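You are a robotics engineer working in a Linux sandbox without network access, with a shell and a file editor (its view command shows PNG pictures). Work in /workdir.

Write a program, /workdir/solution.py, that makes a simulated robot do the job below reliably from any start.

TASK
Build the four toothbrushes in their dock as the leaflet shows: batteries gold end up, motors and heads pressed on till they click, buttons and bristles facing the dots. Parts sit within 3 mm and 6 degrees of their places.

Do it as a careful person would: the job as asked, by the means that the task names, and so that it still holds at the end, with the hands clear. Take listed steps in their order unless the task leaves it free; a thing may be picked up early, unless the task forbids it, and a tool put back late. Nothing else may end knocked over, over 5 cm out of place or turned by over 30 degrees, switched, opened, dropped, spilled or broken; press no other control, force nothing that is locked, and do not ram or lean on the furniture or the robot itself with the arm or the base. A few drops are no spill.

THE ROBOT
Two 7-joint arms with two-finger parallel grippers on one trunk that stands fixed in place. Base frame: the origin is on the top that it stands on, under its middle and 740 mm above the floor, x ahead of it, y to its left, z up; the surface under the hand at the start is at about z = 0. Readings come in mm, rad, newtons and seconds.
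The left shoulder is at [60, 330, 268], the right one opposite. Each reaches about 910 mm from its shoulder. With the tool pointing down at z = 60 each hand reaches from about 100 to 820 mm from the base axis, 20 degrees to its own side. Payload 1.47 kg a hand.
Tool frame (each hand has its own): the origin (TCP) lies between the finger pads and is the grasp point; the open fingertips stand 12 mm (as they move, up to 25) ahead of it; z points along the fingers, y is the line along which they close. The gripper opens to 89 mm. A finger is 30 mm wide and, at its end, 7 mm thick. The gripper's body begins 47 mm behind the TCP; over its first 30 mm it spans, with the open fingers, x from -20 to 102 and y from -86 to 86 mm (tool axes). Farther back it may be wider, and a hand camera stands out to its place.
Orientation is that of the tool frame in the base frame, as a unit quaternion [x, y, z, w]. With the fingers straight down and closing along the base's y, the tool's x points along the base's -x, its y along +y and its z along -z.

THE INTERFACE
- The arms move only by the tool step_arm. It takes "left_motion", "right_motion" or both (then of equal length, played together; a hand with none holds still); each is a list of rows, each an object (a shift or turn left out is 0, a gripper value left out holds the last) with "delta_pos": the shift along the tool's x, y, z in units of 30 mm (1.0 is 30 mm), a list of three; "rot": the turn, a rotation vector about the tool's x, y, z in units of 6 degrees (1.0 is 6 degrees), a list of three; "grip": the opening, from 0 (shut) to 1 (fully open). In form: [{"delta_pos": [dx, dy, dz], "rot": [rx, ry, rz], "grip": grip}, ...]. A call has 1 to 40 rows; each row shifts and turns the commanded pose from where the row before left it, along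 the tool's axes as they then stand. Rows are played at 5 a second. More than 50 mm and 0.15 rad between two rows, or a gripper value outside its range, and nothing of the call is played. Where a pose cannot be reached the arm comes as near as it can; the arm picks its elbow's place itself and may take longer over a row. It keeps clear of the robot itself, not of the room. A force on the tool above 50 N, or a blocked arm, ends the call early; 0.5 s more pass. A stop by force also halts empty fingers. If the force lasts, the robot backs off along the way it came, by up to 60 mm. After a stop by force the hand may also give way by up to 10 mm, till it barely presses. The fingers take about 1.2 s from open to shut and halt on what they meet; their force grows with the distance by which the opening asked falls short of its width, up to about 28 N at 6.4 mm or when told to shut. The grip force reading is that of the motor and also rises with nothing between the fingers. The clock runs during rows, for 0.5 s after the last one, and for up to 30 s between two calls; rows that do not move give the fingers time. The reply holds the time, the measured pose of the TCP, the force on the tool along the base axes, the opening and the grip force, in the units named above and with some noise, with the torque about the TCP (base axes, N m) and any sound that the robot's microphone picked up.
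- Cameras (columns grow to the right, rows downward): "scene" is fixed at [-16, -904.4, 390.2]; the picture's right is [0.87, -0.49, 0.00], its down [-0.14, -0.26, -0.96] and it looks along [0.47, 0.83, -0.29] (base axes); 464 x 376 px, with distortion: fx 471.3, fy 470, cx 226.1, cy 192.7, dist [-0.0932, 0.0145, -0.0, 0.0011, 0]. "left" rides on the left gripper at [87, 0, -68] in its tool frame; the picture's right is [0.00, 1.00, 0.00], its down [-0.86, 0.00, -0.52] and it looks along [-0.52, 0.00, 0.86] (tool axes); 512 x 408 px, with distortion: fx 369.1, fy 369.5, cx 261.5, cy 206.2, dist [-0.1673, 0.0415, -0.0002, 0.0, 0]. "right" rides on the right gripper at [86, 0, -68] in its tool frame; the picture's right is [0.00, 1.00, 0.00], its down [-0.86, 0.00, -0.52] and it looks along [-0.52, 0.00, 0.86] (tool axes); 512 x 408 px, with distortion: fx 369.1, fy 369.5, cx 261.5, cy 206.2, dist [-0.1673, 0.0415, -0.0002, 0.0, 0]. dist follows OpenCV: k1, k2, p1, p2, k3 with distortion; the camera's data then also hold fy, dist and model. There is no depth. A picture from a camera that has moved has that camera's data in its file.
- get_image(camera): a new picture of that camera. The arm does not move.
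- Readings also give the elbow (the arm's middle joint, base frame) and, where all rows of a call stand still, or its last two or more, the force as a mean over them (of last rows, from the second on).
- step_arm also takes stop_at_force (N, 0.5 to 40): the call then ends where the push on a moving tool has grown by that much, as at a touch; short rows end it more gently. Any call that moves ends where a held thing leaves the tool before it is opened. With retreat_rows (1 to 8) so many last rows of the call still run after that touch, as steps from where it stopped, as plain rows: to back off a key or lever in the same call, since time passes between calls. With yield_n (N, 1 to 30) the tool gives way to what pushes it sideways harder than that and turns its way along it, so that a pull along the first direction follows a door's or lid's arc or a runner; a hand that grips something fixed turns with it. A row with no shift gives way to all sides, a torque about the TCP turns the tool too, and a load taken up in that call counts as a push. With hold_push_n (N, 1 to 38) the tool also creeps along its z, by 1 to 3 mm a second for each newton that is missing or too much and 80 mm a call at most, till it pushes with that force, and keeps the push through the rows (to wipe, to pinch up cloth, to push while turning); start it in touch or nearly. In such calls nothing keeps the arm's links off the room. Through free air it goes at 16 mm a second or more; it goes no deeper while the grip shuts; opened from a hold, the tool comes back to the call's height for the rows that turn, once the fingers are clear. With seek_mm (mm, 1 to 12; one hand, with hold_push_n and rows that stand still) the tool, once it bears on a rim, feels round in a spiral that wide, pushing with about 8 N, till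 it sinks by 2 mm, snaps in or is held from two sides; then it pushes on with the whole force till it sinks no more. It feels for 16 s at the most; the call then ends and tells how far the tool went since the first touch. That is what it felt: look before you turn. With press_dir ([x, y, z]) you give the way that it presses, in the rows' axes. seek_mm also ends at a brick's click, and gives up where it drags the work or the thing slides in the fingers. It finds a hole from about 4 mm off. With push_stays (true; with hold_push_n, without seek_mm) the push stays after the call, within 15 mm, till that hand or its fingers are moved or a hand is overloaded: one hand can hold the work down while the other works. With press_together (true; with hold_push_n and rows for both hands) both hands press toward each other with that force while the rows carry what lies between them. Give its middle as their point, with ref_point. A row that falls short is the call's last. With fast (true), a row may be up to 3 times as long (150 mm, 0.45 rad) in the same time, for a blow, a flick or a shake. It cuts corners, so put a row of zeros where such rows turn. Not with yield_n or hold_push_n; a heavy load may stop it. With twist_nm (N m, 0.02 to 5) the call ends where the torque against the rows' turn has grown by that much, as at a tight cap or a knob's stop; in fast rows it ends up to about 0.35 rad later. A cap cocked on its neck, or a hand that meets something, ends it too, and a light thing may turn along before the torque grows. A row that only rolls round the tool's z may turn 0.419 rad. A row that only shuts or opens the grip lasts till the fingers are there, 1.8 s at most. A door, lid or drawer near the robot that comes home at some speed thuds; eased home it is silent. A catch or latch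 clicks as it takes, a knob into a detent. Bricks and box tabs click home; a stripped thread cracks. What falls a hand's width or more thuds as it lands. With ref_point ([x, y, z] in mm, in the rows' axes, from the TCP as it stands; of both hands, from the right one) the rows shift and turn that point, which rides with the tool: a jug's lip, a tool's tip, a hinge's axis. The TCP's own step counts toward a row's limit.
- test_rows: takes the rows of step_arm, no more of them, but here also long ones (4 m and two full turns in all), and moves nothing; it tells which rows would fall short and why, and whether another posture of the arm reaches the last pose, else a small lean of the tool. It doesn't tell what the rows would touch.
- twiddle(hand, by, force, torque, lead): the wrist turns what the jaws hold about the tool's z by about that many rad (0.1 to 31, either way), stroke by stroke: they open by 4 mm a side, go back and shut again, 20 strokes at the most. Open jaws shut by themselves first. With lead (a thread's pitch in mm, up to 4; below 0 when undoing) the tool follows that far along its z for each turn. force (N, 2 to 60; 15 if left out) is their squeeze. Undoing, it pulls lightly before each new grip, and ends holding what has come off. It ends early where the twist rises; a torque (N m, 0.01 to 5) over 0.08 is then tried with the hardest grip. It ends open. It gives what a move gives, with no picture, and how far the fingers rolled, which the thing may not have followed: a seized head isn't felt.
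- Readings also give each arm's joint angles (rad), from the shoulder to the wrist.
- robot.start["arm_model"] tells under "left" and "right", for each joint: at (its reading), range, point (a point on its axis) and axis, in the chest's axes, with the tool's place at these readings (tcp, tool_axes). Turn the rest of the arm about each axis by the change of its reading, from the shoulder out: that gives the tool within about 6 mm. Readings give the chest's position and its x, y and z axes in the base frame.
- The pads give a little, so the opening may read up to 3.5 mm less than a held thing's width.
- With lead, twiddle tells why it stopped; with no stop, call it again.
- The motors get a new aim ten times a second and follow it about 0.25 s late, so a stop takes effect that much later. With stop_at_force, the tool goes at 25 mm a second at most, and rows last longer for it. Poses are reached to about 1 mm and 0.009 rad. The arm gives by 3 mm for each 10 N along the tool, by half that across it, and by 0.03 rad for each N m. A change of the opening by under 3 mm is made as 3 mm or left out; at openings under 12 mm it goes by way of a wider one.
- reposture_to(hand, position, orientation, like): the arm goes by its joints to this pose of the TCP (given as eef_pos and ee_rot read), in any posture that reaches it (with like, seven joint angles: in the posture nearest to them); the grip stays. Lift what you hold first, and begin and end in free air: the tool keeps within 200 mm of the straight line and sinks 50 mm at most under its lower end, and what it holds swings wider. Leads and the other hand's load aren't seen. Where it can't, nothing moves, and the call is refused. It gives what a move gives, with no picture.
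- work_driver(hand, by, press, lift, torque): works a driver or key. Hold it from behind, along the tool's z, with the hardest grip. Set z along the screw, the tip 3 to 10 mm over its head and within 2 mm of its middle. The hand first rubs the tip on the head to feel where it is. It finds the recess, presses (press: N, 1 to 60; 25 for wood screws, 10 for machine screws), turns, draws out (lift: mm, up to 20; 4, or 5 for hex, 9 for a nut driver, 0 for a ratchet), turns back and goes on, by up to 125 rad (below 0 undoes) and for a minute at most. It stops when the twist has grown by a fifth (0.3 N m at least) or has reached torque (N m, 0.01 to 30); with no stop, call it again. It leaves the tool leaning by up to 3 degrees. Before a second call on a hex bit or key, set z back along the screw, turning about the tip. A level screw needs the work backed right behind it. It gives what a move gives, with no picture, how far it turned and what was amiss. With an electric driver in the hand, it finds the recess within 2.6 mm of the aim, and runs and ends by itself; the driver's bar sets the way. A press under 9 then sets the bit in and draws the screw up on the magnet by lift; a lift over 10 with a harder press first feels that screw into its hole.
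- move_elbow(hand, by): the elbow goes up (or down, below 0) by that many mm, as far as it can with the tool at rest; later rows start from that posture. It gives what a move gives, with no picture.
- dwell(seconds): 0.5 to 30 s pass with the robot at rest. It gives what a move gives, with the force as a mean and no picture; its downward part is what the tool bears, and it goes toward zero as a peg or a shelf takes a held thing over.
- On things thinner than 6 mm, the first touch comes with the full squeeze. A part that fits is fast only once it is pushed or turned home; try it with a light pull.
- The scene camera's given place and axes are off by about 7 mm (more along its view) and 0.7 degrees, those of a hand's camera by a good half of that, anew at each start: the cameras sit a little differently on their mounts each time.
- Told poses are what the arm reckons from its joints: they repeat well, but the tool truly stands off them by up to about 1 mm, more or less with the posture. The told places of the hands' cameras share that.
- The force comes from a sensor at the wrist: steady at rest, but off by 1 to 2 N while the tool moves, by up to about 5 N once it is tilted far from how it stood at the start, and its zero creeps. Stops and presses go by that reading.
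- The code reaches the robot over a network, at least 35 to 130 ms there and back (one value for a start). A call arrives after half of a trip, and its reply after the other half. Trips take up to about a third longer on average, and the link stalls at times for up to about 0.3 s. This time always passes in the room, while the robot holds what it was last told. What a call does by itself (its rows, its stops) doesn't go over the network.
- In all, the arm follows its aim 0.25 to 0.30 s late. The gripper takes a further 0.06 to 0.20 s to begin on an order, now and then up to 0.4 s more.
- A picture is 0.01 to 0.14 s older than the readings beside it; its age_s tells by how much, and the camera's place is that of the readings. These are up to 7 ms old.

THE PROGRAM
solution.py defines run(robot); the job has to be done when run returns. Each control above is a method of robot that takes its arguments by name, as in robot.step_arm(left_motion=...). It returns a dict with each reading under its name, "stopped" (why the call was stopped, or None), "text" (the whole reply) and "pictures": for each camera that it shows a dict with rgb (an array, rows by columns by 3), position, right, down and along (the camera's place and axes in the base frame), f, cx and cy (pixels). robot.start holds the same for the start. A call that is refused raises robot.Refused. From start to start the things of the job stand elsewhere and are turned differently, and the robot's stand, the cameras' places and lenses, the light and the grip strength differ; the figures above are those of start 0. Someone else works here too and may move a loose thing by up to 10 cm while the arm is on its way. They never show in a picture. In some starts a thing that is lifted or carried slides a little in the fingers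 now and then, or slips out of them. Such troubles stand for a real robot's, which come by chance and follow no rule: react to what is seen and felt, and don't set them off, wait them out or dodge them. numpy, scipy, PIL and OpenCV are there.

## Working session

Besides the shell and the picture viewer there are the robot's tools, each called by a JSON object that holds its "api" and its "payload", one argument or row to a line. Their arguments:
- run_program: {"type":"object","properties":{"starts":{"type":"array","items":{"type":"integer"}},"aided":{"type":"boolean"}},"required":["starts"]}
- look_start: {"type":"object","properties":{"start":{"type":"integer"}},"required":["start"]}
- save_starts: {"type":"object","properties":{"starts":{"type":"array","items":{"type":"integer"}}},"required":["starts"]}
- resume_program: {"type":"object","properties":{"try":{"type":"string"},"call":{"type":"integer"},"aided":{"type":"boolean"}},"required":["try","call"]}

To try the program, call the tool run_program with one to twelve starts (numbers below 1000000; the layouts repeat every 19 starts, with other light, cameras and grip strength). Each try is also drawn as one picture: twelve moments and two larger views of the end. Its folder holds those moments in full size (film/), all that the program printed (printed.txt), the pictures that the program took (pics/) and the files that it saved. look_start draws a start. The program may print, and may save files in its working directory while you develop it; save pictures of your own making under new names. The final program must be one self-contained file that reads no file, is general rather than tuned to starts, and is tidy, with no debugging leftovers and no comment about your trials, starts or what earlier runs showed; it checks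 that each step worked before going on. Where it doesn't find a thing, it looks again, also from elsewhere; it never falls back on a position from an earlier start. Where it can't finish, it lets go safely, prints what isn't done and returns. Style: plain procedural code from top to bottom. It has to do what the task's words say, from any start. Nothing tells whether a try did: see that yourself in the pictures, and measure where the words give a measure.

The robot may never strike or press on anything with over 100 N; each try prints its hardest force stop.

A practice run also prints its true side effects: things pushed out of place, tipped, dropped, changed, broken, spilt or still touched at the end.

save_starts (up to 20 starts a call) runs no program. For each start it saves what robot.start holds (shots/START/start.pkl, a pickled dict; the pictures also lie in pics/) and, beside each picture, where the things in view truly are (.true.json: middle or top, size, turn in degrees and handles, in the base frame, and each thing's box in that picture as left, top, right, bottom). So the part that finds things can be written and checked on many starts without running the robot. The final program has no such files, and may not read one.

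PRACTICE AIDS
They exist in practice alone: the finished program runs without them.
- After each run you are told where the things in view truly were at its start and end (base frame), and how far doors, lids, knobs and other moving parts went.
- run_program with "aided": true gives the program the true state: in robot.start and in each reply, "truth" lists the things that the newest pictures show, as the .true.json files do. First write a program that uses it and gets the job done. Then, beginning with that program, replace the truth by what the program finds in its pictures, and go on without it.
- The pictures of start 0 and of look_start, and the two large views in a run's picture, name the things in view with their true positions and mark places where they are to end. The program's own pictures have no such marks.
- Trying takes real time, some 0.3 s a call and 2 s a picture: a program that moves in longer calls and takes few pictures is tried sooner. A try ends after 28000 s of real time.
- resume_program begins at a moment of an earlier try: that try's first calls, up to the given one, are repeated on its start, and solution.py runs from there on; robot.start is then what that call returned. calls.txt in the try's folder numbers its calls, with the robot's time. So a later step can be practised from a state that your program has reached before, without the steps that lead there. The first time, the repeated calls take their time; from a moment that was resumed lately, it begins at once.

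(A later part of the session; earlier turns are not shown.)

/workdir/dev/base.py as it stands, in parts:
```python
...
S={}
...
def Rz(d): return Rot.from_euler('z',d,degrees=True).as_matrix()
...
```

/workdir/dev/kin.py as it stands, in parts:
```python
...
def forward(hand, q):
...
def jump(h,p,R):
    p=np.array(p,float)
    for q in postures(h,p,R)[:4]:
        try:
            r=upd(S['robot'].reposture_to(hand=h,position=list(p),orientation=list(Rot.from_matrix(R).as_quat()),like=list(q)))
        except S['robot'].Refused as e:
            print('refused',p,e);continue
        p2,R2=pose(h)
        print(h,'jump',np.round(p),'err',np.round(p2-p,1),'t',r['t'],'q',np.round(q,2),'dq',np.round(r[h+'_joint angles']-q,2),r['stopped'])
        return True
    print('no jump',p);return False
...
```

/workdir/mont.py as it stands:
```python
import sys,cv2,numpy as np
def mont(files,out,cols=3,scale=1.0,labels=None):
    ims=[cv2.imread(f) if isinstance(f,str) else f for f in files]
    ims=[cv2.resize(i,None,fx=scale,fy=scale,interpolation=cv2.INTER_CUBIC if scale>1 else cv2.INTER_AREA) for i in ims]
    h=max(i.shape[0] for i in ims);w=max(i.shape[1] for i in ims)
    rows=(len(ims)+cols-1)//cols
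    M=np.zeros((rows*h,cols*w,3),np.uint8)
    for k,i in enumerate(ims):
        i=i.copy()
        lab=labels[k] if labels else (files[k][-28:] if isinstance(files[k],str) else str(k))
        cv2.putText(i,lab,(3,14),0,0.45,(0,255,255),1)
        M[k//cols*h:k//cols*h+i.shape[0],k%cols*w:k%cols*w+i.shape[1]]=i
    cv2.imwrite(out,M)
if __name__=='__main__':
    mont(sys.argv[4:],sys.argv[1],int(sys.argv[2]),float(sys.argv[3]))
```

View /workdir/v/a.png

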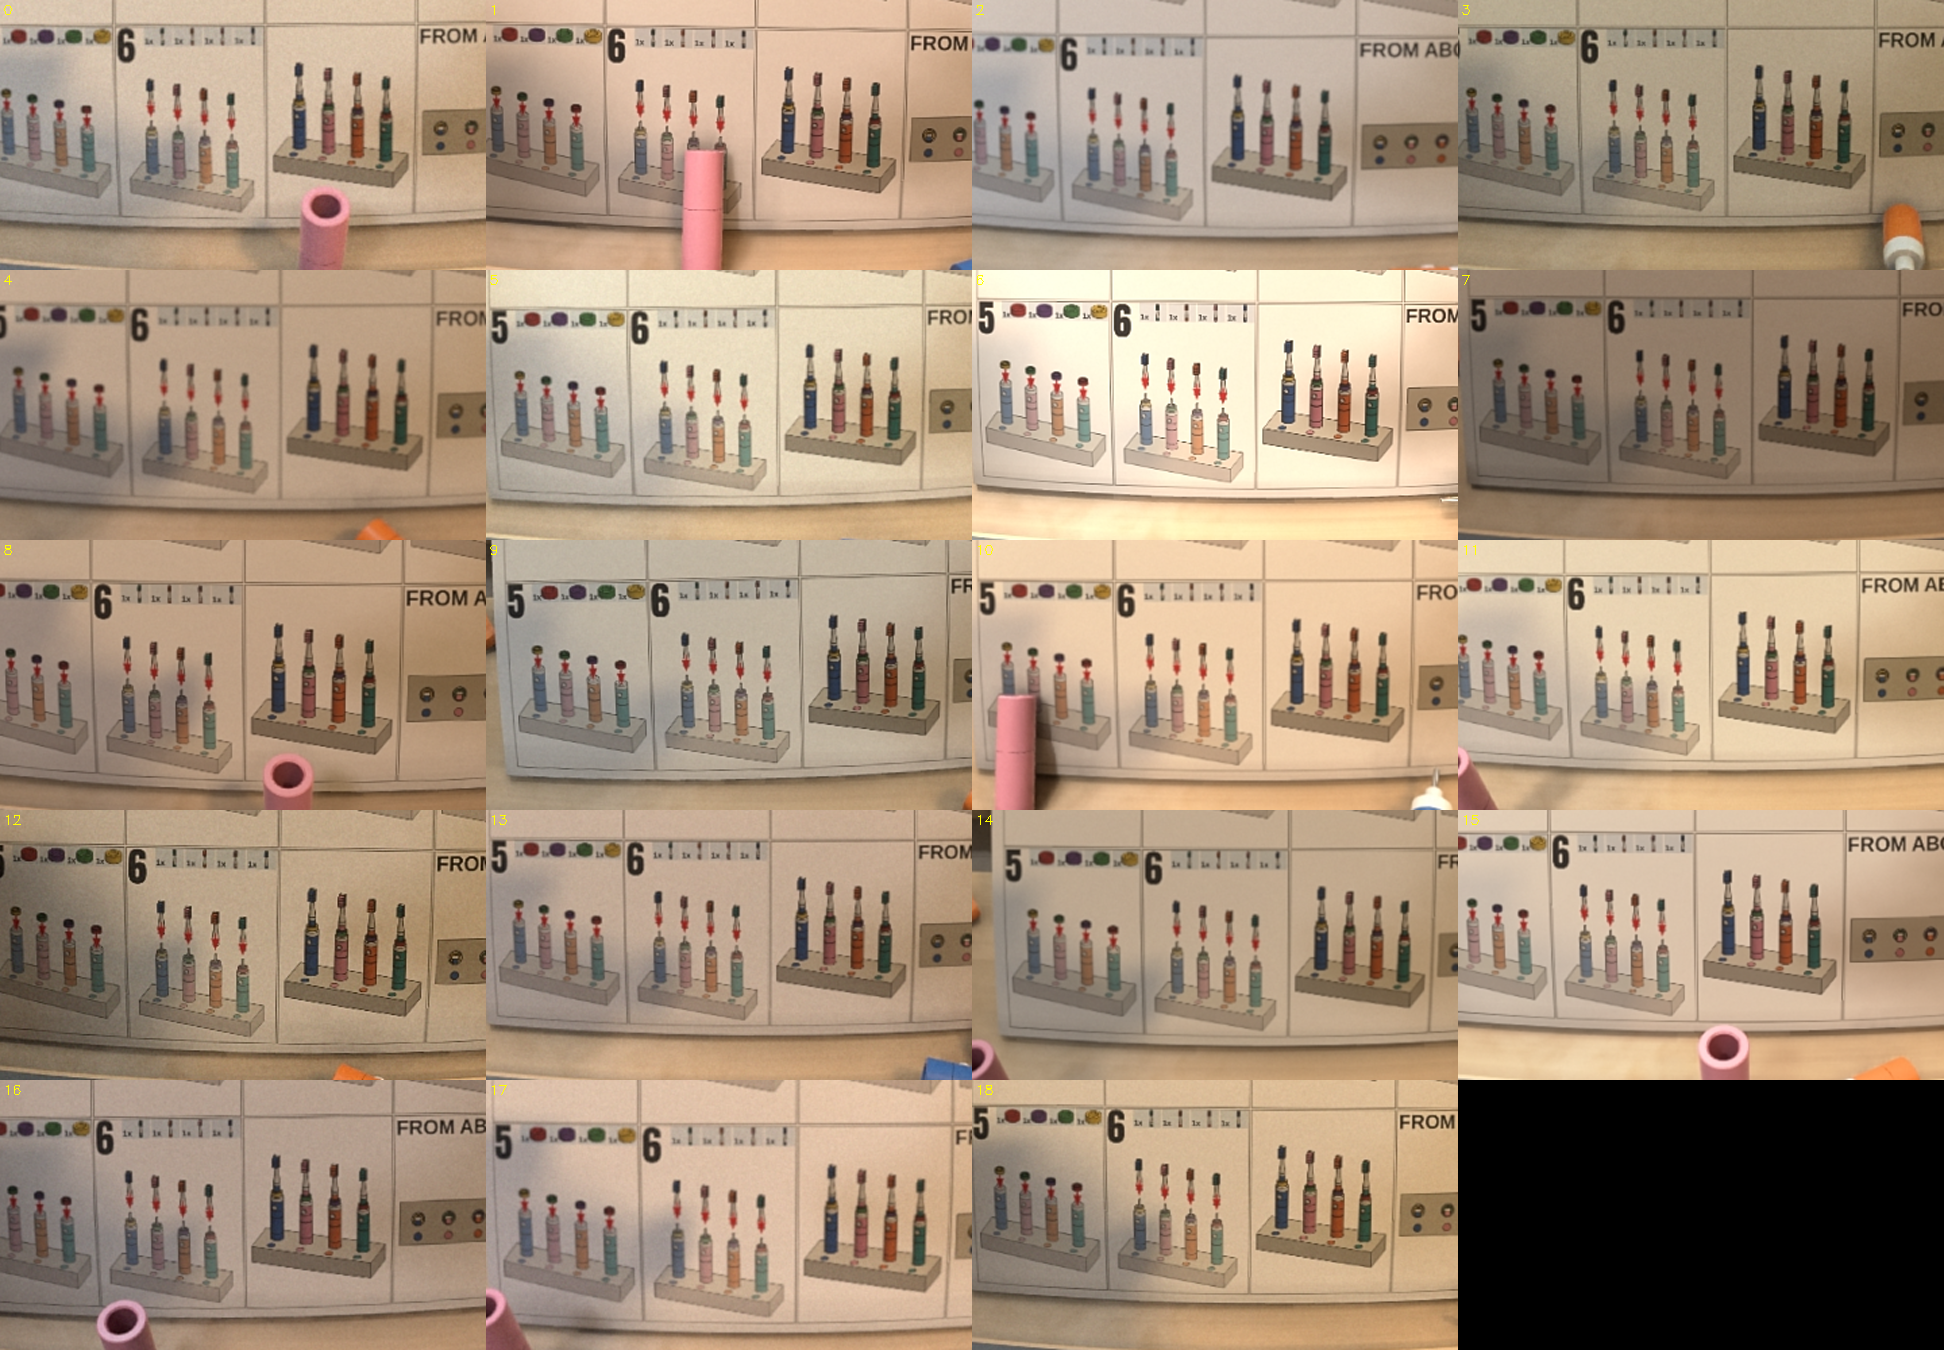

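```bash
cd /workdir
cat > dev/cam.py <<'E'
def unit(v):
    v = np.asarray(v, float)
    return v / np.maximum(np.linalg.norm(v, axis=-1, keepdims=True), 1e-9)
def make_view(pic, hand, fix=np.zeros(6)):
    v = {'hand': hand, 'rgb': pic['rgb'], 'told_R': Rot.from_matrix(np.stack([pic['right'], pic['down'], pic['along']], 1)).as_matrix(),
         'told_C': np.array(pic['position'], float), 'K': (pic['f'], pic['fy'], pic['cx'], pic['cy']), 'dist': np.array(pic['dist'], float)}
    v['lab'] = cv2.cvtColor(cv2.GaussianBlur(pic['rgb'].astype(np.float32) / 255, (0, 0), 0.6), cv2.COLOR_RGB2Lab)
    return mount(v, fix)
def mount(v, fix):
    v['C'] = v['told_C'] + v['told_R'] @ fix[:3]
    v['R'] = v['told_R'] @ Rot.from_rotvec(fix[3:] / 100).as_matrix()
    return v
def project(v, X):
    P = (X - v['C']) @ v['R']
    z = np.maximum(P[..., 2], 1e-3)
    x, y = np.clip(P[..., 0] / z, -1.5, 1.5), np.clip(P[..., 1] / z, -1.5, 1.5)
    k1, k2, p1, p2 = v['dist'][:4]
    r2 = x * x + y * y
    g = 1 + r2 * (k1 + k2 * r2)
    fx, fy, cx, cy = v['K']
    return np.stack([fx * (x * g + 2 * p1 * x * y + p2 * (r2 + 2 * x * x)) + cx, fy * (y * g + p1 * (r2 + 2 * y * y) + 2 * p2 * x * y) + cy], -1)
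def rays(v, uv):
    fx, fy, cx, cy = v['K']
    K = np.array([[fx, 0, cx], [0, fy, cy], [0, 0, 1]])
    xy = cv2.undistortPointsIter(np.array(uv, float).reshape(-1, 1, 2), K, v['dist'], None, None, (cv2.TERM_CRITERIA_COUNT, 20, 0))[:, 0]
    return unit(np.c_[xy, np.ones(len(xy))] @ v['R'].T)
def on_plane(v,uv,z):
    d=rays(v,uv);return v['C']+d*((z-v['C'][2])/d[:,2])[:,None]
def sample(image, uv):
    flat = uv.reshape(-1, uv.shape[-2], 2).astype(np.float32)
    return cv2.remap(image, flat, None, cv2.INTER_LINEAR, borderMode=cv2.BORDER_CONSTANT).reshape(uv.shape[:-1] + image.shape[2:])
def edge_offsets(v, X, T, reach):
    uv = project(v, X)
    t = unit(project(v, X + 0.1 * T) - uv)
    n = np.stack([t[:, 1], -t[:, 0]], 1)
    d = np.arange(-reach - 1.5, reach + 1.51, 0.5)
    line = uv[:, None] + d[None, :, None] * n[:, None]
    prof = sum(sample(v['lab'], line + k * t[:, None]) for k in (-1, 0, 1)) / 3
    g = np.linalg.norm(prof[:, 4:] - prof[:, :-4], axis=2)
    d = d[2:-2]
    peak = (g[:, 1:-1] >= g[:, 2:]) & (g[:, 1:-1] >= g[:, :-2])
    k = np.argmax(peak * g[:, 1:-1] * np.exp(-0.7 * (d[1:-1] / reach) ** 2), 1) + 1
    i = np.arange(len(X))
    a, b, c = g[i, k - 1], g[i, k], g[i, k + 1]
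    off = d[k] + 0.25 * np.clip((c - a) / np.maximum(2 * b - a - c, 1e-6), -1, 1)
    h, w = v['lab'].shape[:2]
    inside = ((line > 1) & (line < [w - 2, h - 2])).all((1, 2))
    return uv + off[:, None] * n, n, b * peak.any(1) * inside
def load(f,fix=None):
    d=pickle.load(open(f,'rb'));v=make_view(d['pic'],d['hand'],np.zeros(6) if fix is None else fix[d['hand']]);v['d']=d;v['f']=f
    return v
E
cat > dev/cal0.py <<'E'
import glob,sys
for m in('base','kin','cam'):exec(open(f'/workdir/dev/{m}.py').read())
from scipy.optimize import least_squares
np.set_printoptions(precision=2,suppress=True,linewidth=170)
TR=pickle.load(open('/workdir/dev/truth.pkl','rb'))
def dockof(s):
    hd=[t for t in TR[s%19] if t['name']=='pink brush head'][0]['centre'];return np.array([hd[0]-38,hd[1]+190,48.])
ang=np.linspace(0,2*np.pi,32,endpoint=False);CI=np.stack([np.cos(ang),np.sin(ang),0*ang],1);TI=np.stack([-np.sin(ang),np.cos(ang),0*ang],1)
if __name__=='__main__':
  ims=[]
  for s in (19,22,25):
    fs=sorted(glob.glob(f'/workdir/runs/00[78]_start{s}/*dock.pkl'));D=dockof(s)
    for f in fs[1:2]+fs[6:7]:
        v=load(f);g=np.stack(np.meshgrid(np.arange(-140,140,.25),np.arange(-55,55,.25)),-1)
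        X=D+np.stack([g[...,1],g[...,0],0*g[...,0]],-1)
        im=sample(v['rgb'],project(v,X))[:,:,::-1].copy()
        for y in(-93,-31,31,93):cv2.drawMarker(im,(int((y+140)*4),220),(0,0,255))
        ims.append(im)
  from mont import mont
  mont(ims,'/workdir/v/a.png',2,0.8)
E
PYTHONPATH=. python3 dev/cal0.py
```

```text
Traceback (most recent call last):
  File "/workdir/dev/cal0.py", line 2, in <module>
    for m in('base','kin','cam'):exec(open(f'/workdir/dev/{m}.py').read())
                                 ~~~~^^^^^^^^^^^^^^^^^^^^^^^^^^^^^^^^^^^^^
  File "<string>", line 1, in <module>
ModuleNotFoundError: No module named 'cv2'
```

View /workdir/v/a.png

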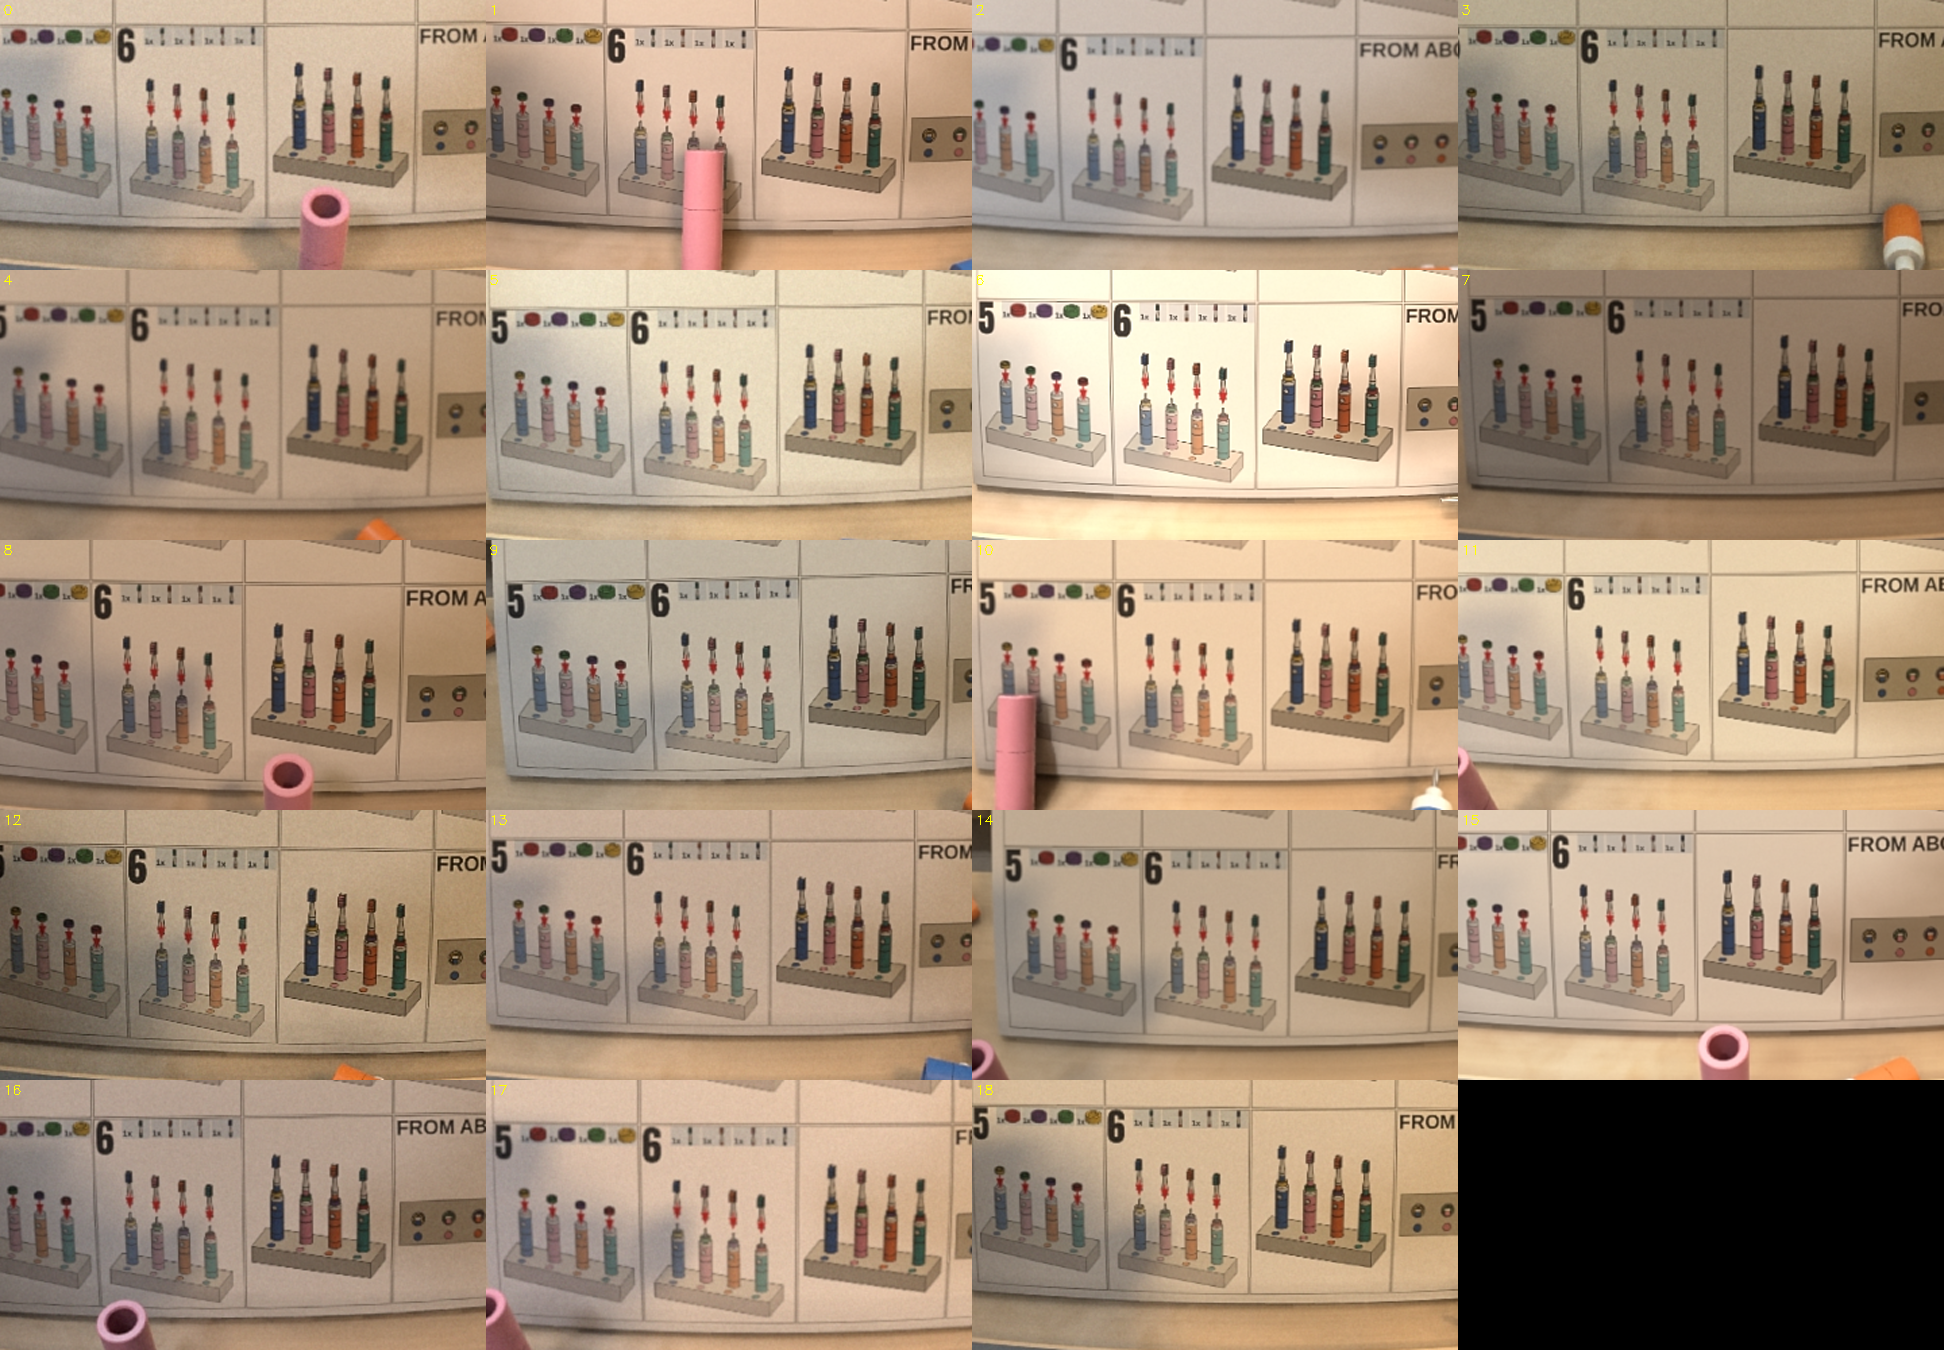

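```bash
cd /workdir; cp mont.py dev/; python3 dev/cal0.py && echo ok
```

```text
ok
```

View /workdir/v/a.png

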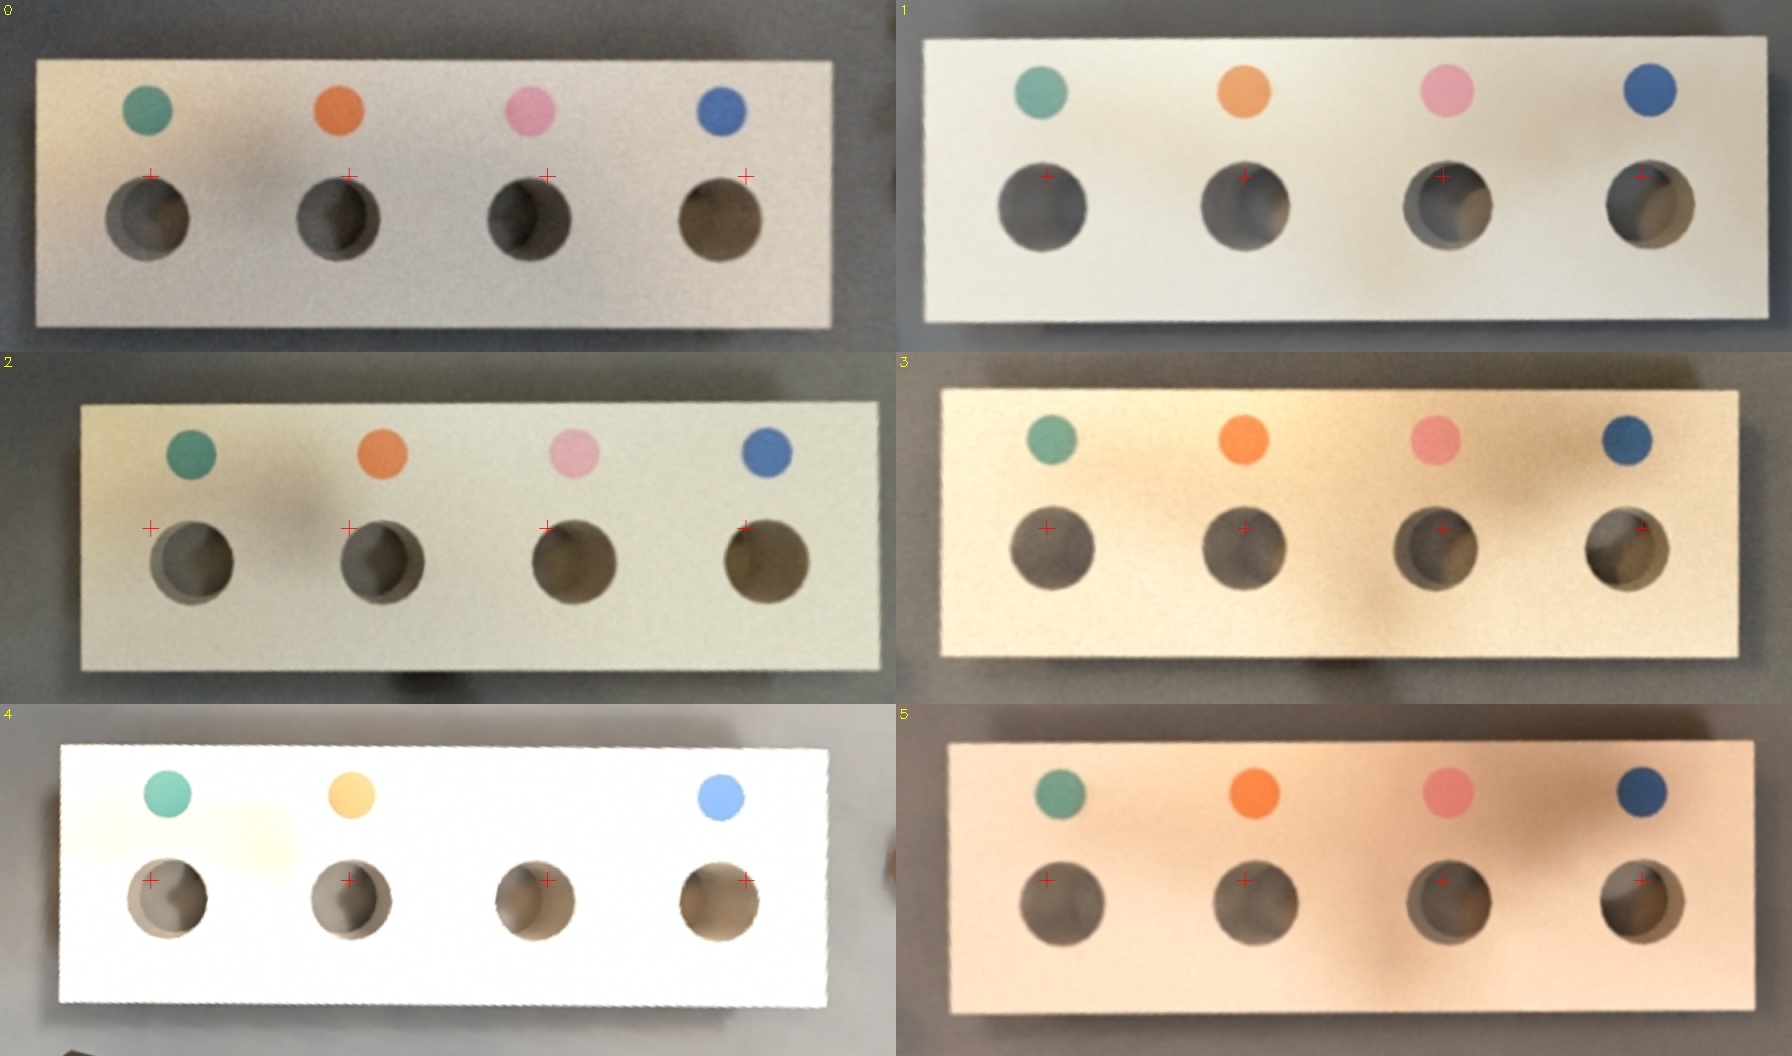

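```bash
cd /workdir; cat > dev/dock.py <<'E'
HOLES = np.array([[0, 90., 0], [0, 30, 0], [0, -30, 0], [0, -90, 0]])
DOTS = HOLES - [34, 0, 0]
def circle(n):
    a = np.linspace(0, 2 * np.pi, n, endpoint=False)
    return np.stack([np.cos(a), np.sin(a), 0 * a], 1)
def match_dock(v, centre, span, yaws, heights, mm):
    """Best match of the dock's top in one picture: score, middle of the row of holes, yaw."""
    template = np.zeros((104, 270), np.float32)
    template[10:94, 10:260] = 1
    for hole, dot in zip(HOLES, DOTS):
        cv2.circle(template, (int(hole[1]) + 135, 60), 13, 0, -1)
        cv2.circle(template, (int(dot[1]) + 135, 26), 8, 0.6, -1)
    template = cv2.resize(template, None, fx=1 / mm, fy=1 / mm, interpolation=cv2.INTER_AREA)
    rows, cols = np.meshgrid(np.arange(-60 - span, 44 + span, mm), np.arange(-135 - span, 135 + span, mm), indexing='ij')
    grid = np.stack([rows, cols, 0 * rows], -1) + [(mm - 1) / 2, (mm - 1) / 2, 0]
    light = np.ascontiguousarray(v['lab'][..., 0])
    best = (-1, None, None)
    for yaw in yaws:
        for dz in heights:
            uv = project(v, grid @ Rz(yaw).T + centre + [0, 0, dz])
            flat = cv2.remap(light, uv.astype(np.float32), None, cv2.INTER_LINEAR, borderMode=cv2.BORDER_REPLICATE)
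            _, score, _, (j, i) = cv2.minMaxLoc(cv2.matchTemplate(flat, template, cv2.TM_CCOEFF_NORMED))
            if score > best[0]:
                best = (score, centre + Rz(yaw) @ [i * mm - span, j * mm - span, dz], yaw)
    return best
def dock_points(v, centre, yaw):
    """Centres of the holes and dots in one picture: dock frame points and their pixels."""
    ring = circle(32)
    found, pixels = [], []
    for spot, radius in [(p, 13.3) for p in HOLES] + [(p, 8.0) for p in DOTS]:
        middle = centre + Rz(yaw) @ spot
        for reach in (6, 3, 2):
            uv, _, strength = edge_offsets(v, middle + radius * ring, np.cross([0, 0, 1], ring), reach)
            radial = ((on_plane(v, uv, middle[2]) - middle) * ring).sum(1) - radius
            A, w = np.c_[ring[:, :2], np.ones(32)], (strength > 4) * 1.0
            for scale in (2, 1, 0.5, 0.3):
                x = np.linalg.lstsq(A * w[:, None], radial * w, rcond=None)[0]
                w = (strength > 4) / np.sqrt(1 + ((radial - A @ x) / scale) ** 4)
            middle, radius = middle + [x[0], x[1], 0], radius + x[2]
        if (w > 0.7).mean() > 0.8:
            found.append(spot)
            pixels.append(project(v, middle))
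            S.setdefault('rad',[]).append((spot[0],radius))
    return np.array(found), np.array(pixels)
E
cat > dev/cal1.py <<'E'
exec(open('/workdir/dev/cal0.py').read().split("if __name__")[0]);exec(open('/workdir/dev/dock.py').read())
FIX={}
for s in range(19,38):
    D=dockof(s)+[8,0,0];out={}
    for h in('right','left'):
        V=[load(f) for f in sorted(glob.glob(f'/workdir/runs/00[78]_start{s}/*{h}_dock.pkl'))]
        obs=[];sc=[]
        for v in V:
            score,c,yaw=match_dock(v,D,30,[0],range(-16,17,4),1);sc.append(score)
            obs.append(dock_points(v,c,yaw))
        def res(x,geo):
            r=[]
            for v,(P,uv) in zip(V,obs):
                mount(v,x[:6]);Q=P*[1+geo*x[10],1+geo*x[11],1]
                r.append((project(v,Q@Rz(x[9]).T+x[6:9])-uv).ravel())
            return np.concatenate(r+[x[:6]*0.01,x[10:]*0.01,[(x[8]-48)*PZ]])
        PZ=0
        o=least_squares(res,np.r_[np.zeros(6),D,0,0,0],args=(1,),loss='soft_l1',f_scale=0.5);x=o.x
        PZ=1
        o2=least_squares(res,np.r_[np.zeros(6),D,0,0,0],args=(0,),loss='soft_l1',f_scale=0.5)
        out[h]=o2.x[:6]
        print(s,h[0],round(min(sc),2),[len(o_[0]) for o_ in obs],x[:6],x[6:9]-D,x[9:10],np.array([34*(1+x[10]),60*(1+x[11])]),'rms %.2f %.2f'%(np.sqrt(np.mean(o.fun**2)),np.sqrt(np.mean(o2.fun**2))),o2.x[:3]-x[:3])
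    FIX[s]=out
pickle.dump(FIX,open('/workdir/dev/fix.pkl','wb'))
r=np.array(S['rad']);print(np.median(r[r[:,0]==0,1]),np.median(r[r[:,0]!=0,1]))
E
python3 dev/cal1.py
```

```text
19 r 0.87 [8, 8, 8, 8, 8] [  2.47 -10.21  13.09  -1.06   0.34   0.75] [ 0.05  0.55 -1.13] [-0.56] [32.16 56.67] rms 0.25 0.29 [  0.18   3.11 -13.12]
19 l 0.81 [8, 8, 8, 8, 8] [-0.77 -2.97 16.11  0.09  0.15  0.64] [0.53 0.19 0.13] [-0.13] [33.39 59.  ] rms 0.19 0.19 [-0.05  0.8  -3.75]
20 r 0.87 [8, 8, 8, 8, 8] [-5.82  1.68 -2.72 -0.12 -0.53 -0.96] [ 1.09  1.96 -0.64] [-0.1] [34.87 61.53] rms 0.44 0.45 [ 0.06 -1.31  5.92]
20 l 0.85 [8, 8, 8, 8, 8] [ -1.01   8.69 -23.08   1.14   0.03   1.62] [2.4  0.51 0.11] [-0.97] [36.52 64.84] rms 0.57 0.60 [-0.29 -5.41 19.07]
21 r 0.86 [8, 8, 8, 8, 8] [-2.5  -3.11 11.49 -1.17  0.26  1.04] [-0.99 -1.3  -1.29] [-0.85] [32.42 57.08] rms 0.33 0.36 [ -0.05   3.17 -11.43]
21 l 0.87 [8, 8, 8, 8, 8] [ 3.58  0.31  8.78 -0.12 -0.07 -1.04] [-0.11 -1.01 -0.43] [0.17] [33.89 59.8 ] rms 0.20 0.21 [-0.    0.31 -0.76]
22 r 0.89 [8, 8, 8, 8, 8] [-6.6  -0.91 -1.23  0.08 -0.42 -0.61] [-0.11  1.85 -0.18] [0.49] [33.79 59.63] rms 0.18 0.18 [-0.03  0.42 -1.48]
22 l 0.83 [8, 8, 8, 8, 8] [ 2.1   2.4  -1.96 -0.12  0.31 -0.9 ] [ 0.13  1.36 -0.21] [0.43] [34.14 60.24] rms 0.26 0.26 [ 0.   -0.16  0.93]
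23 r 0.83 [8, 8, 8, 8, 8] [-2.04 -1.08  8.83 -1.4   0.24  1.68] [ 0.39 -0.13 -0.43] [-0.95] [33.56 59.13] rms 0.31 0.31 [-0.    1.06 -3.28]
23 l 0.85 [8, 8, 8, 8] [-0.85 -3.25  4.93  0.2   0.29 -1.05] [ 1.53 -1.   -0.53] [0.41] [33.55 59.19] rms 0.20 0.21 [-0.04  0.91 -3.15]
24 r 0.84 [8, 8, 8, 8, 8] [  5.27   4.27 -20.26   0.27   0.73  -1.76] [ 0.36  0.66 -0.2 ] [1.1] [35.5  62.81] rms 0.30 0.31 [-0.35 -2.88 11.38]
24 l 0.81 [8, 8, 8, 8, 8] [-1.02  1.47  5.96  0.21  0.39  0.29] [ 0.29  0.13 -0.1 ] [-0.38] [33.43 59.01] rms 0.18 0.18 [-0.05  1.01 -3.83]
25 r 0.9 [7, 7, 7, 7, 8] [ 0.06 -0.73  0.62 -0.59  0.39  0.46] [-0.73 -0.25 -0.8 ] [-0.64] [32.73 57.69] rms 0.24 0.25 [ 0.04  2.62 -9.36]
25 l 0.84 [8, 8, 8, 8, 8] [-2.57 -0.45  2.09 -0.23 -0.1   0.85] [-0.   -0.01  0.51] [-0.17] [33.96 59.99] rms 0.16 0.16 [-0.   -0.16 -0.06]
26 r 0.9 [8, 8, 8, 8, 8] [  2.13   1.92 -14.98   1.17   0.12  -0.08] [-0.    0.17 -0.12] [0.23] [34.96 61.76] rms 0.18 0.18 [-0.11 -1.7   7.09]
26 l 0.89 [8, 8, 8, 8, 8] [-2.04 -2.21  5.79  0.73 -0.23  0.02] [-0.14  0.64  0.4 ] [0.15] [32.77 57.83] rms 0.20 0.21 [-0.09  2.04 -8.64]
27 r 0.85 [8, 8, 8, 8, 7] [-0.39  0.03 -4.52  0.66  0.17  1.51] [-0.64 -0.05 -1.2 ] [-0.64] [34.55 61.06] rms 0.24 0.28 [ 0.01 -0.84  4.11]
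27 l 0.84 [8, 8, 8, 8, 8] [ 0.15 -2.62  3.3  -0.53 -0.39 -0.14] [-0.71  0.51 -0.52] [-0.01] [33.05 58.3 ] rms 0.15 0.16 [-0.04  1.79 -6.79]
28 r 0.85 [8, 8, 8, 8, 8] [ 3.53  5.09 -4.92  0.09  0.74 -0.96] [-0.56  0.18 -0.69] [0.88] [34.6  61.16] rms 0.28 0.29 [-0.06 -1.12  4.48]
28 l 0.86 [8, 8, 8, 8, 7] [ 0.45 -3.68 -5.93  0.39  0.53 -0.75] [-1.4   1.08  0.15] [-0.03] [33.55 59.23] rms 0.24 0.24 [-0.04  0.57 -3.13]
29 r 0.86 [8, 8, 8, 8, 8] [ 3.26  6.68 -7.87 -0.36  1.11 -0.72] [-0.86 -0.4  -0.2 ] [0.77] [34.92 61.74] rms 0.34 0.35 [-0.1  -1.85  6.78]
29 l 0.89 [8, 8, 8, 8, 8] [-2.52 -4.15  3.39 -0.54 -0.13 -1.58] [-0.3  -0.15 -0.5 ] [0.87] [33.86 59.61] rms 0.44 0.44 [-0.03  0.75 -1.44]
30 r 0.85 [8, 8, 8, 8, 7] [ 3.48  3.76 -9.55  0.4   0.25 -0.44] [ 0.64  1.25 -0.86] [0.41] [34.36 60.74] rms 0.18 0.20 [-0.04 -0.68  2.94]
30 l 0.84 [8, 8, 8, 8, 8] [-3.5   2.79 -3.64 -0.52  0.79  0.06] [ 0.89  1.63 -0.39] [0.1] [33.84 59.75] rms 0.19 0.19 [-0.03  0.33 -1.02]
31 r 0.86 [8, 8, 8, 8, 7] [ -3.58   0.65 -11.65   0.81   0.17  -0.8 ] [ 0.21  0.15 -0.51] [0.08] [34.89 61.67] rms 0.22 0.23 [ 0.08 -1.51  6.62]
31 l 0.84 [8, 8, 8, 8, 7] [-0.4  -7.68  2.96 -1.38 -0.37  0.41] [ 0.48  0.01 -0.28] [0.11] [32.63 57.48] rms 0.29 0.30 [  0.02   2.25 -10.18]
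32 r 0.93 [8, 8, 8, 8, 8] [ 1.77 -0.35 -6.49 -0.19 -0.18  0.28] [-1.05  0.44 -0.88] [-0.14] [33.56 59.23] rms 0.18 0.20 [ 0.02  0.93 -3.15]
32 l 0.9 [8, 8, 8, 8] [ 5.47  0.25  3.86  0.03 -1.22  1.12] [-1.18  1.23  1.5 ] [-0.83] [33.69 59.55] rms 0.36 0.39 [-0.01  0.16 -1.75]
33 r 0.84 [8, 8, 8, 8, 8] [ 2.65  4.82 -5.59 -1.01 -0.22 -0.47] [-0.64 -0.89  0.  ] [0.23] [34.15 60.31] rms 0.22 0.22 [-0.02 -0.36  1.22]
33 l 0.84 [8, 8, 8, 8, 8] [ 1.72  2.47  0.73 -0.26 -0.15 -0.32] [-0.88 -0.41 -0.28] [0.37] [33.97 59.94] rms 0.19 0.19 [-0.    0.16 -0.25]
34 r 0.91 [8, 8, 8, 8, 8] [-3.44 -3.04 -0.64  0.14  0.63  0.69] [-0.63  1.35 -0.9 ] [0.11] [34.09 60.2 ] rms 0.18 0.20 [ 0.02 -0.07  0.77]
34 l 0.87 [8, 8, 8, 8, 8] [ 1.1  -3.35  9.58 -0.01  0.19 -0.05] [-0.71  1.42  0.04] [0.07] [33.58 59.24] rms 0.19 0.19 [-0.01  0.7  -2.89]
35 r 0.85 [8, 8, 8, 8, 8] [ 4.06  0.97 -2.58 -0.81 -0.19 -0.11] [-0.55  0.25 -0.6 ] [-0.01] [34.1  60.19] rms 0.17 0.18 [-0.01 -0.05  0.74]
35 l 0.84 [8, 8, 8, 8, 8] [ -1.5   -0.53 -11.24  -0.25   0.28   0.17] [-0.79  0.68  0.66] [-0.16] [35.1  62.02] rms 0.22 0.23 [ 0.09 -2.05  8.02]
36 r 0.86 [8, 8, 8, 8, 8] [ 3.39  1.95 -8.55  0.23 -0.08 -1.18] [-0.66  0.26 -1.14] [0.5] [35.46 62.71] rms 0.28 0.33 [-0.22 -2.34 10.52]
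36 l 0.84 [8, 8, 8, 8, 8] [ 0.68 -1.79  6.28 -0.1   0.27 -0.64] [-1.23  0.15 -0.62] [0.79] [33.41 58.88] rms 0.27 0.28 [-0.02  1.32 -4.35]
37 r 0.8 [8, 8, 8, 8, 7] [-2.17 -1.71 -5.72 -0.12  0.56 -2.58] [ 0.03  0.85 -0.91] [1.21] [33.32 58.86] rms 0.43 0.43 [ 0.12  1.34 -4.69]
37 l 0.82 [8, 8, 8, 8, 8] [-0.16 -1.6  -9.88 -0.4   0.34 -0.44] [ 0.88  0.26 -0.22] [0.43] [35.18 62.02] rms 0.37 0.38 [ 0.07 -1.64  7.98]
13.039484183353338 7.770704945518085
```

```bash
cd /workdir; cat > dev/cal2.py <<'E'
exec(open('/workdir/dev/cal0.py').read().split("if __name__")[0]);exec(open('/workdir/dev/dock.py').read())
FIX={};OBS={}
for s in range(19,38):
    D=dockof(s)+[8,0,0];out={}
    d0=pickle.load(open(f'/workdir/shots/{s-19}/start.pkl','rb'));S['model']=d0['arm_model'];S['chest']=np.array(d0['chest position'])
    for h in('right','left'):
        V=[load(f) for f in sorted(glob.glob(f'/workdir/runs/00[78]_start{s}/*{h}_[ds]*.pkl'))]
        obs=[]
        for v in V:
            uv=project(v,D+HOLES)
            if ((uv>20)&(uv<[490,300])).all(1).sum()<3: continue
            score,c,yaw=match_dock(v,D,30,[0],range(-16,17,4),1)
            P,uv=dock_points(v,c,yaw)
            if len(P)>=3 and score>0.6:
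                q=np.array([v['d']['last'][h+'_joint angles']]);_,_,pts,ax=forward(h,q)
                obs.append((v,P,uv,pts[0],ax[0]))
        def res(x):
            r=[]
            for v,P,uv,pts,ax in obs:
                mount(v,x[:6]);Q=P@Rz(x[9]).T+x[6:9]
                if len(x)>10:
                    Q=Q-sum(x[10+j]*1e-3*np.cross(ax[j],Q-pts[j]) for j in range(7))
                r.append((project(v,Q)-uv).ravel())
            return np.concatenate(r+[x[:6]*0.01,x[10:]*0.1])
        o=least_squares(res,np.r_[np.zeros(6),D,0],loss='soft_l1',f_scale=0.5);x=o.x
        o2=least_squares(res,np.r_[x,np.zeros(7)],loss='soft_l1',f_scale=0.5)
        out[h]=o.x[:6]
        if s<28:print(s,h[0],len(obs),x[:6],x[6:9]-D,x[9:10],'rms %.2f %.2f'%(np.sqrt(np.mean(o.fun**2)),np.sqrt(np.mean(o2.fun**2))),o2.x[6:10]-np.r_[D,0],np.round(o2.x[10:],1))
    FIX[s]=out
pickle.dump(FIX,open('/workdir/dev/fix.pkl','wb'))
E
python3 dev/cal2.py
```

```text
19 r 6 [ 3.13 -5.84  0.13 -0.03  0.37 -0.6 ] [ 0.5  0.7 -0.7] [0.28] rms 0.29 0.13 [ 0.64  0.9  -0.49  0.44] [-0.  -0.5  1.2 -0.7 -1.7  0.4 -0. ]
19 l 6 [-0.67 -2.3  12.33  0.08  0.14  0.4 ] [0.67 0.2  0.15] [-0.02] rms 0.20 0.16 [ 0.17  0.6  -0.44  0.14] [ 0.   0.1  0.   1.7  0.7 -0.7  0. ]
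20 r 6 [-5.2   0.95  3.35  0.05 -0.7  -1.05] [ 0.88  1.93 -0.64] [-0.06] rms 0.42 0.13 [ 0.68  0.36 -1.45 -0.09] [-0.   1.3 -1.   2.2 -1.3  0.   0.1]
20 l 6 [-0.1   1.1  -4.39 -0.38  0.01  0.03] [ 1.83  0.71 -0.45] [0.01] rms 0.61 0.14 [1.37 0.6  0.1  0.08] [-0.  -0.1  0.6 -0.3  0.9  1.8  0.1]
21 r 6 [-2.31  0.73  0.18 -0.43  0.4  -0.33] [-0.64 -1.21 -0.98] [-0.03] rms 0.33 0.16 [-0.19 -0.43 -0.76  0.05] [-0.  -1.9  1.3 -0.9 -0.9 -0.3 -0. ]
21 l 6 [ 2.8   1.63  8.2   0.39  0.26 -0.98] [-0.07 -1.03 -0.3 ] [0.14] rms 0.23 0.14 [-0.56 -1.58  0.05 -0.04] [-0.  -1.8  2.   0.4 -0.7 -0.2  0.1]
22 r 6 [-6.5  -0.78 -2.73  0.03 -0.58 -0.05] [-0.06  1.82 -0.19] [0.17] rms 0.18 0.15 [-0.33  1.65  0.14  0.21] [-0.  -0.4  0.4  0.3 -0.3  0.7 -0. ]
22 l 6 [ 1.69  3.21 -0.83  0.29  0.35 -0.29] [ 0.11  1.3  -0.09] [0.07] rms 0.26 0.16 [-0.4   1.63  0.2   0.02] [-0.  -0.7  1.   1.  -0.8  0.6  0. ]
23 r 6 [-1.73  0.69  5.67 -0.92  0.33  0.5 ] [ 0.49 -0.04 -0.27] [-0.25] rms 0.30 0.12 [ 0.64 -0.31 -0.23 -0.08] [ 0.  -0.8 -0.1  0.5 -1.3 -0.3  0. ]
23 l 5 [-0.78 -2.18  1.84  0.41  0.16 -0.5 ] [ 1.65 -1.05 -0.43] [0.07] rms 0.19 0.10 [ 0.88 -1.05  0.39 -0.16] [ 0.  -1.3  1.7  0.7 -1.4  0.7 -0. ]
24 r 6 [ 5.13  0.74 -8.96 -0.32  0.4  -0.3 ] [ 0.04  0.54 -0.48] [0.21] rms 0.31 0.13 [-0.12  0.9  -0.4   0.02] [ 0.  -0.6  0.1 -0.1  1.5 -0.  -0. ]
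24 l 6 [-0.98  2.11  2.09  0.16  0.45 -0.09] [ 0.42  0.15 -0.11] [-0.16] rms 0.18 0.15 [ 0.05 -0.02  0.06 -0.11] [-0.  -0.8  1.1  0.4  0.4  0.1 -0.2]
25 r 6 [ 0.56  2.67 -8.58  0.09  0.37 -0.41] [-0.41 -0.16 -0.54] [-0.1] rms 0.24 0.13 [-0.2  -0.63 -0.85  0.01] [-0.  -0.8 -0.5  1.5 -1.  -0.9  0. ]
25 l 6 [-2.76 -0.45  2.04 -0.24  0.04  0.53] [0.01 0.01 0.5 ] [0.01] rms 0.15 0.12 [-0.17  0.33  0.22  0.13] [ 0.  -1.3 -0.5  2.1  0.5 -1.1 -0. ]
26 r 6 [ 2.2   0.23 -7.86  1.    0.03  0.15] [-0.2   0.17 -0.2 ] [0.09] rms 0.17 0.10 [ 0.29  0.54 -0.07  0.06] [ 0.  -1.1 -0.5 -0.4  0.3 -0.4  0. ]
26 l 6 [-2.02 -0.29 -2.9   0.87 -0.29  0.12] [0.16 0.63 0.52] [0.09] rms 0.20 0.12 [-0.19  1.32  0.34  0.18] [ 0.  -0.8 -0.5  2.1  0.3 -0.3  0.1]
27 r 6 [-0.71 -1.04 -0.42  0.52  0.43  0.84] [-0.75 -0.03 -1.24] [-0.26] rms 0.24 0.12 [0.74 0.02 0.61 0.05] [-0.  -2.3 -2.2 -2.8 -1.6  2.5 -0.1]
27 l 6 [-0.46 -0.03 -3.33  0.05 -0.2   0.15] [-0.49  0.46 -0.3 ] [-0.19] rms 0.17 0.14 [-0.85  0.39 -0.36 -0.17] [-0.  -1.   0.9  1.  -0.1 -0.3 -0. ]
```

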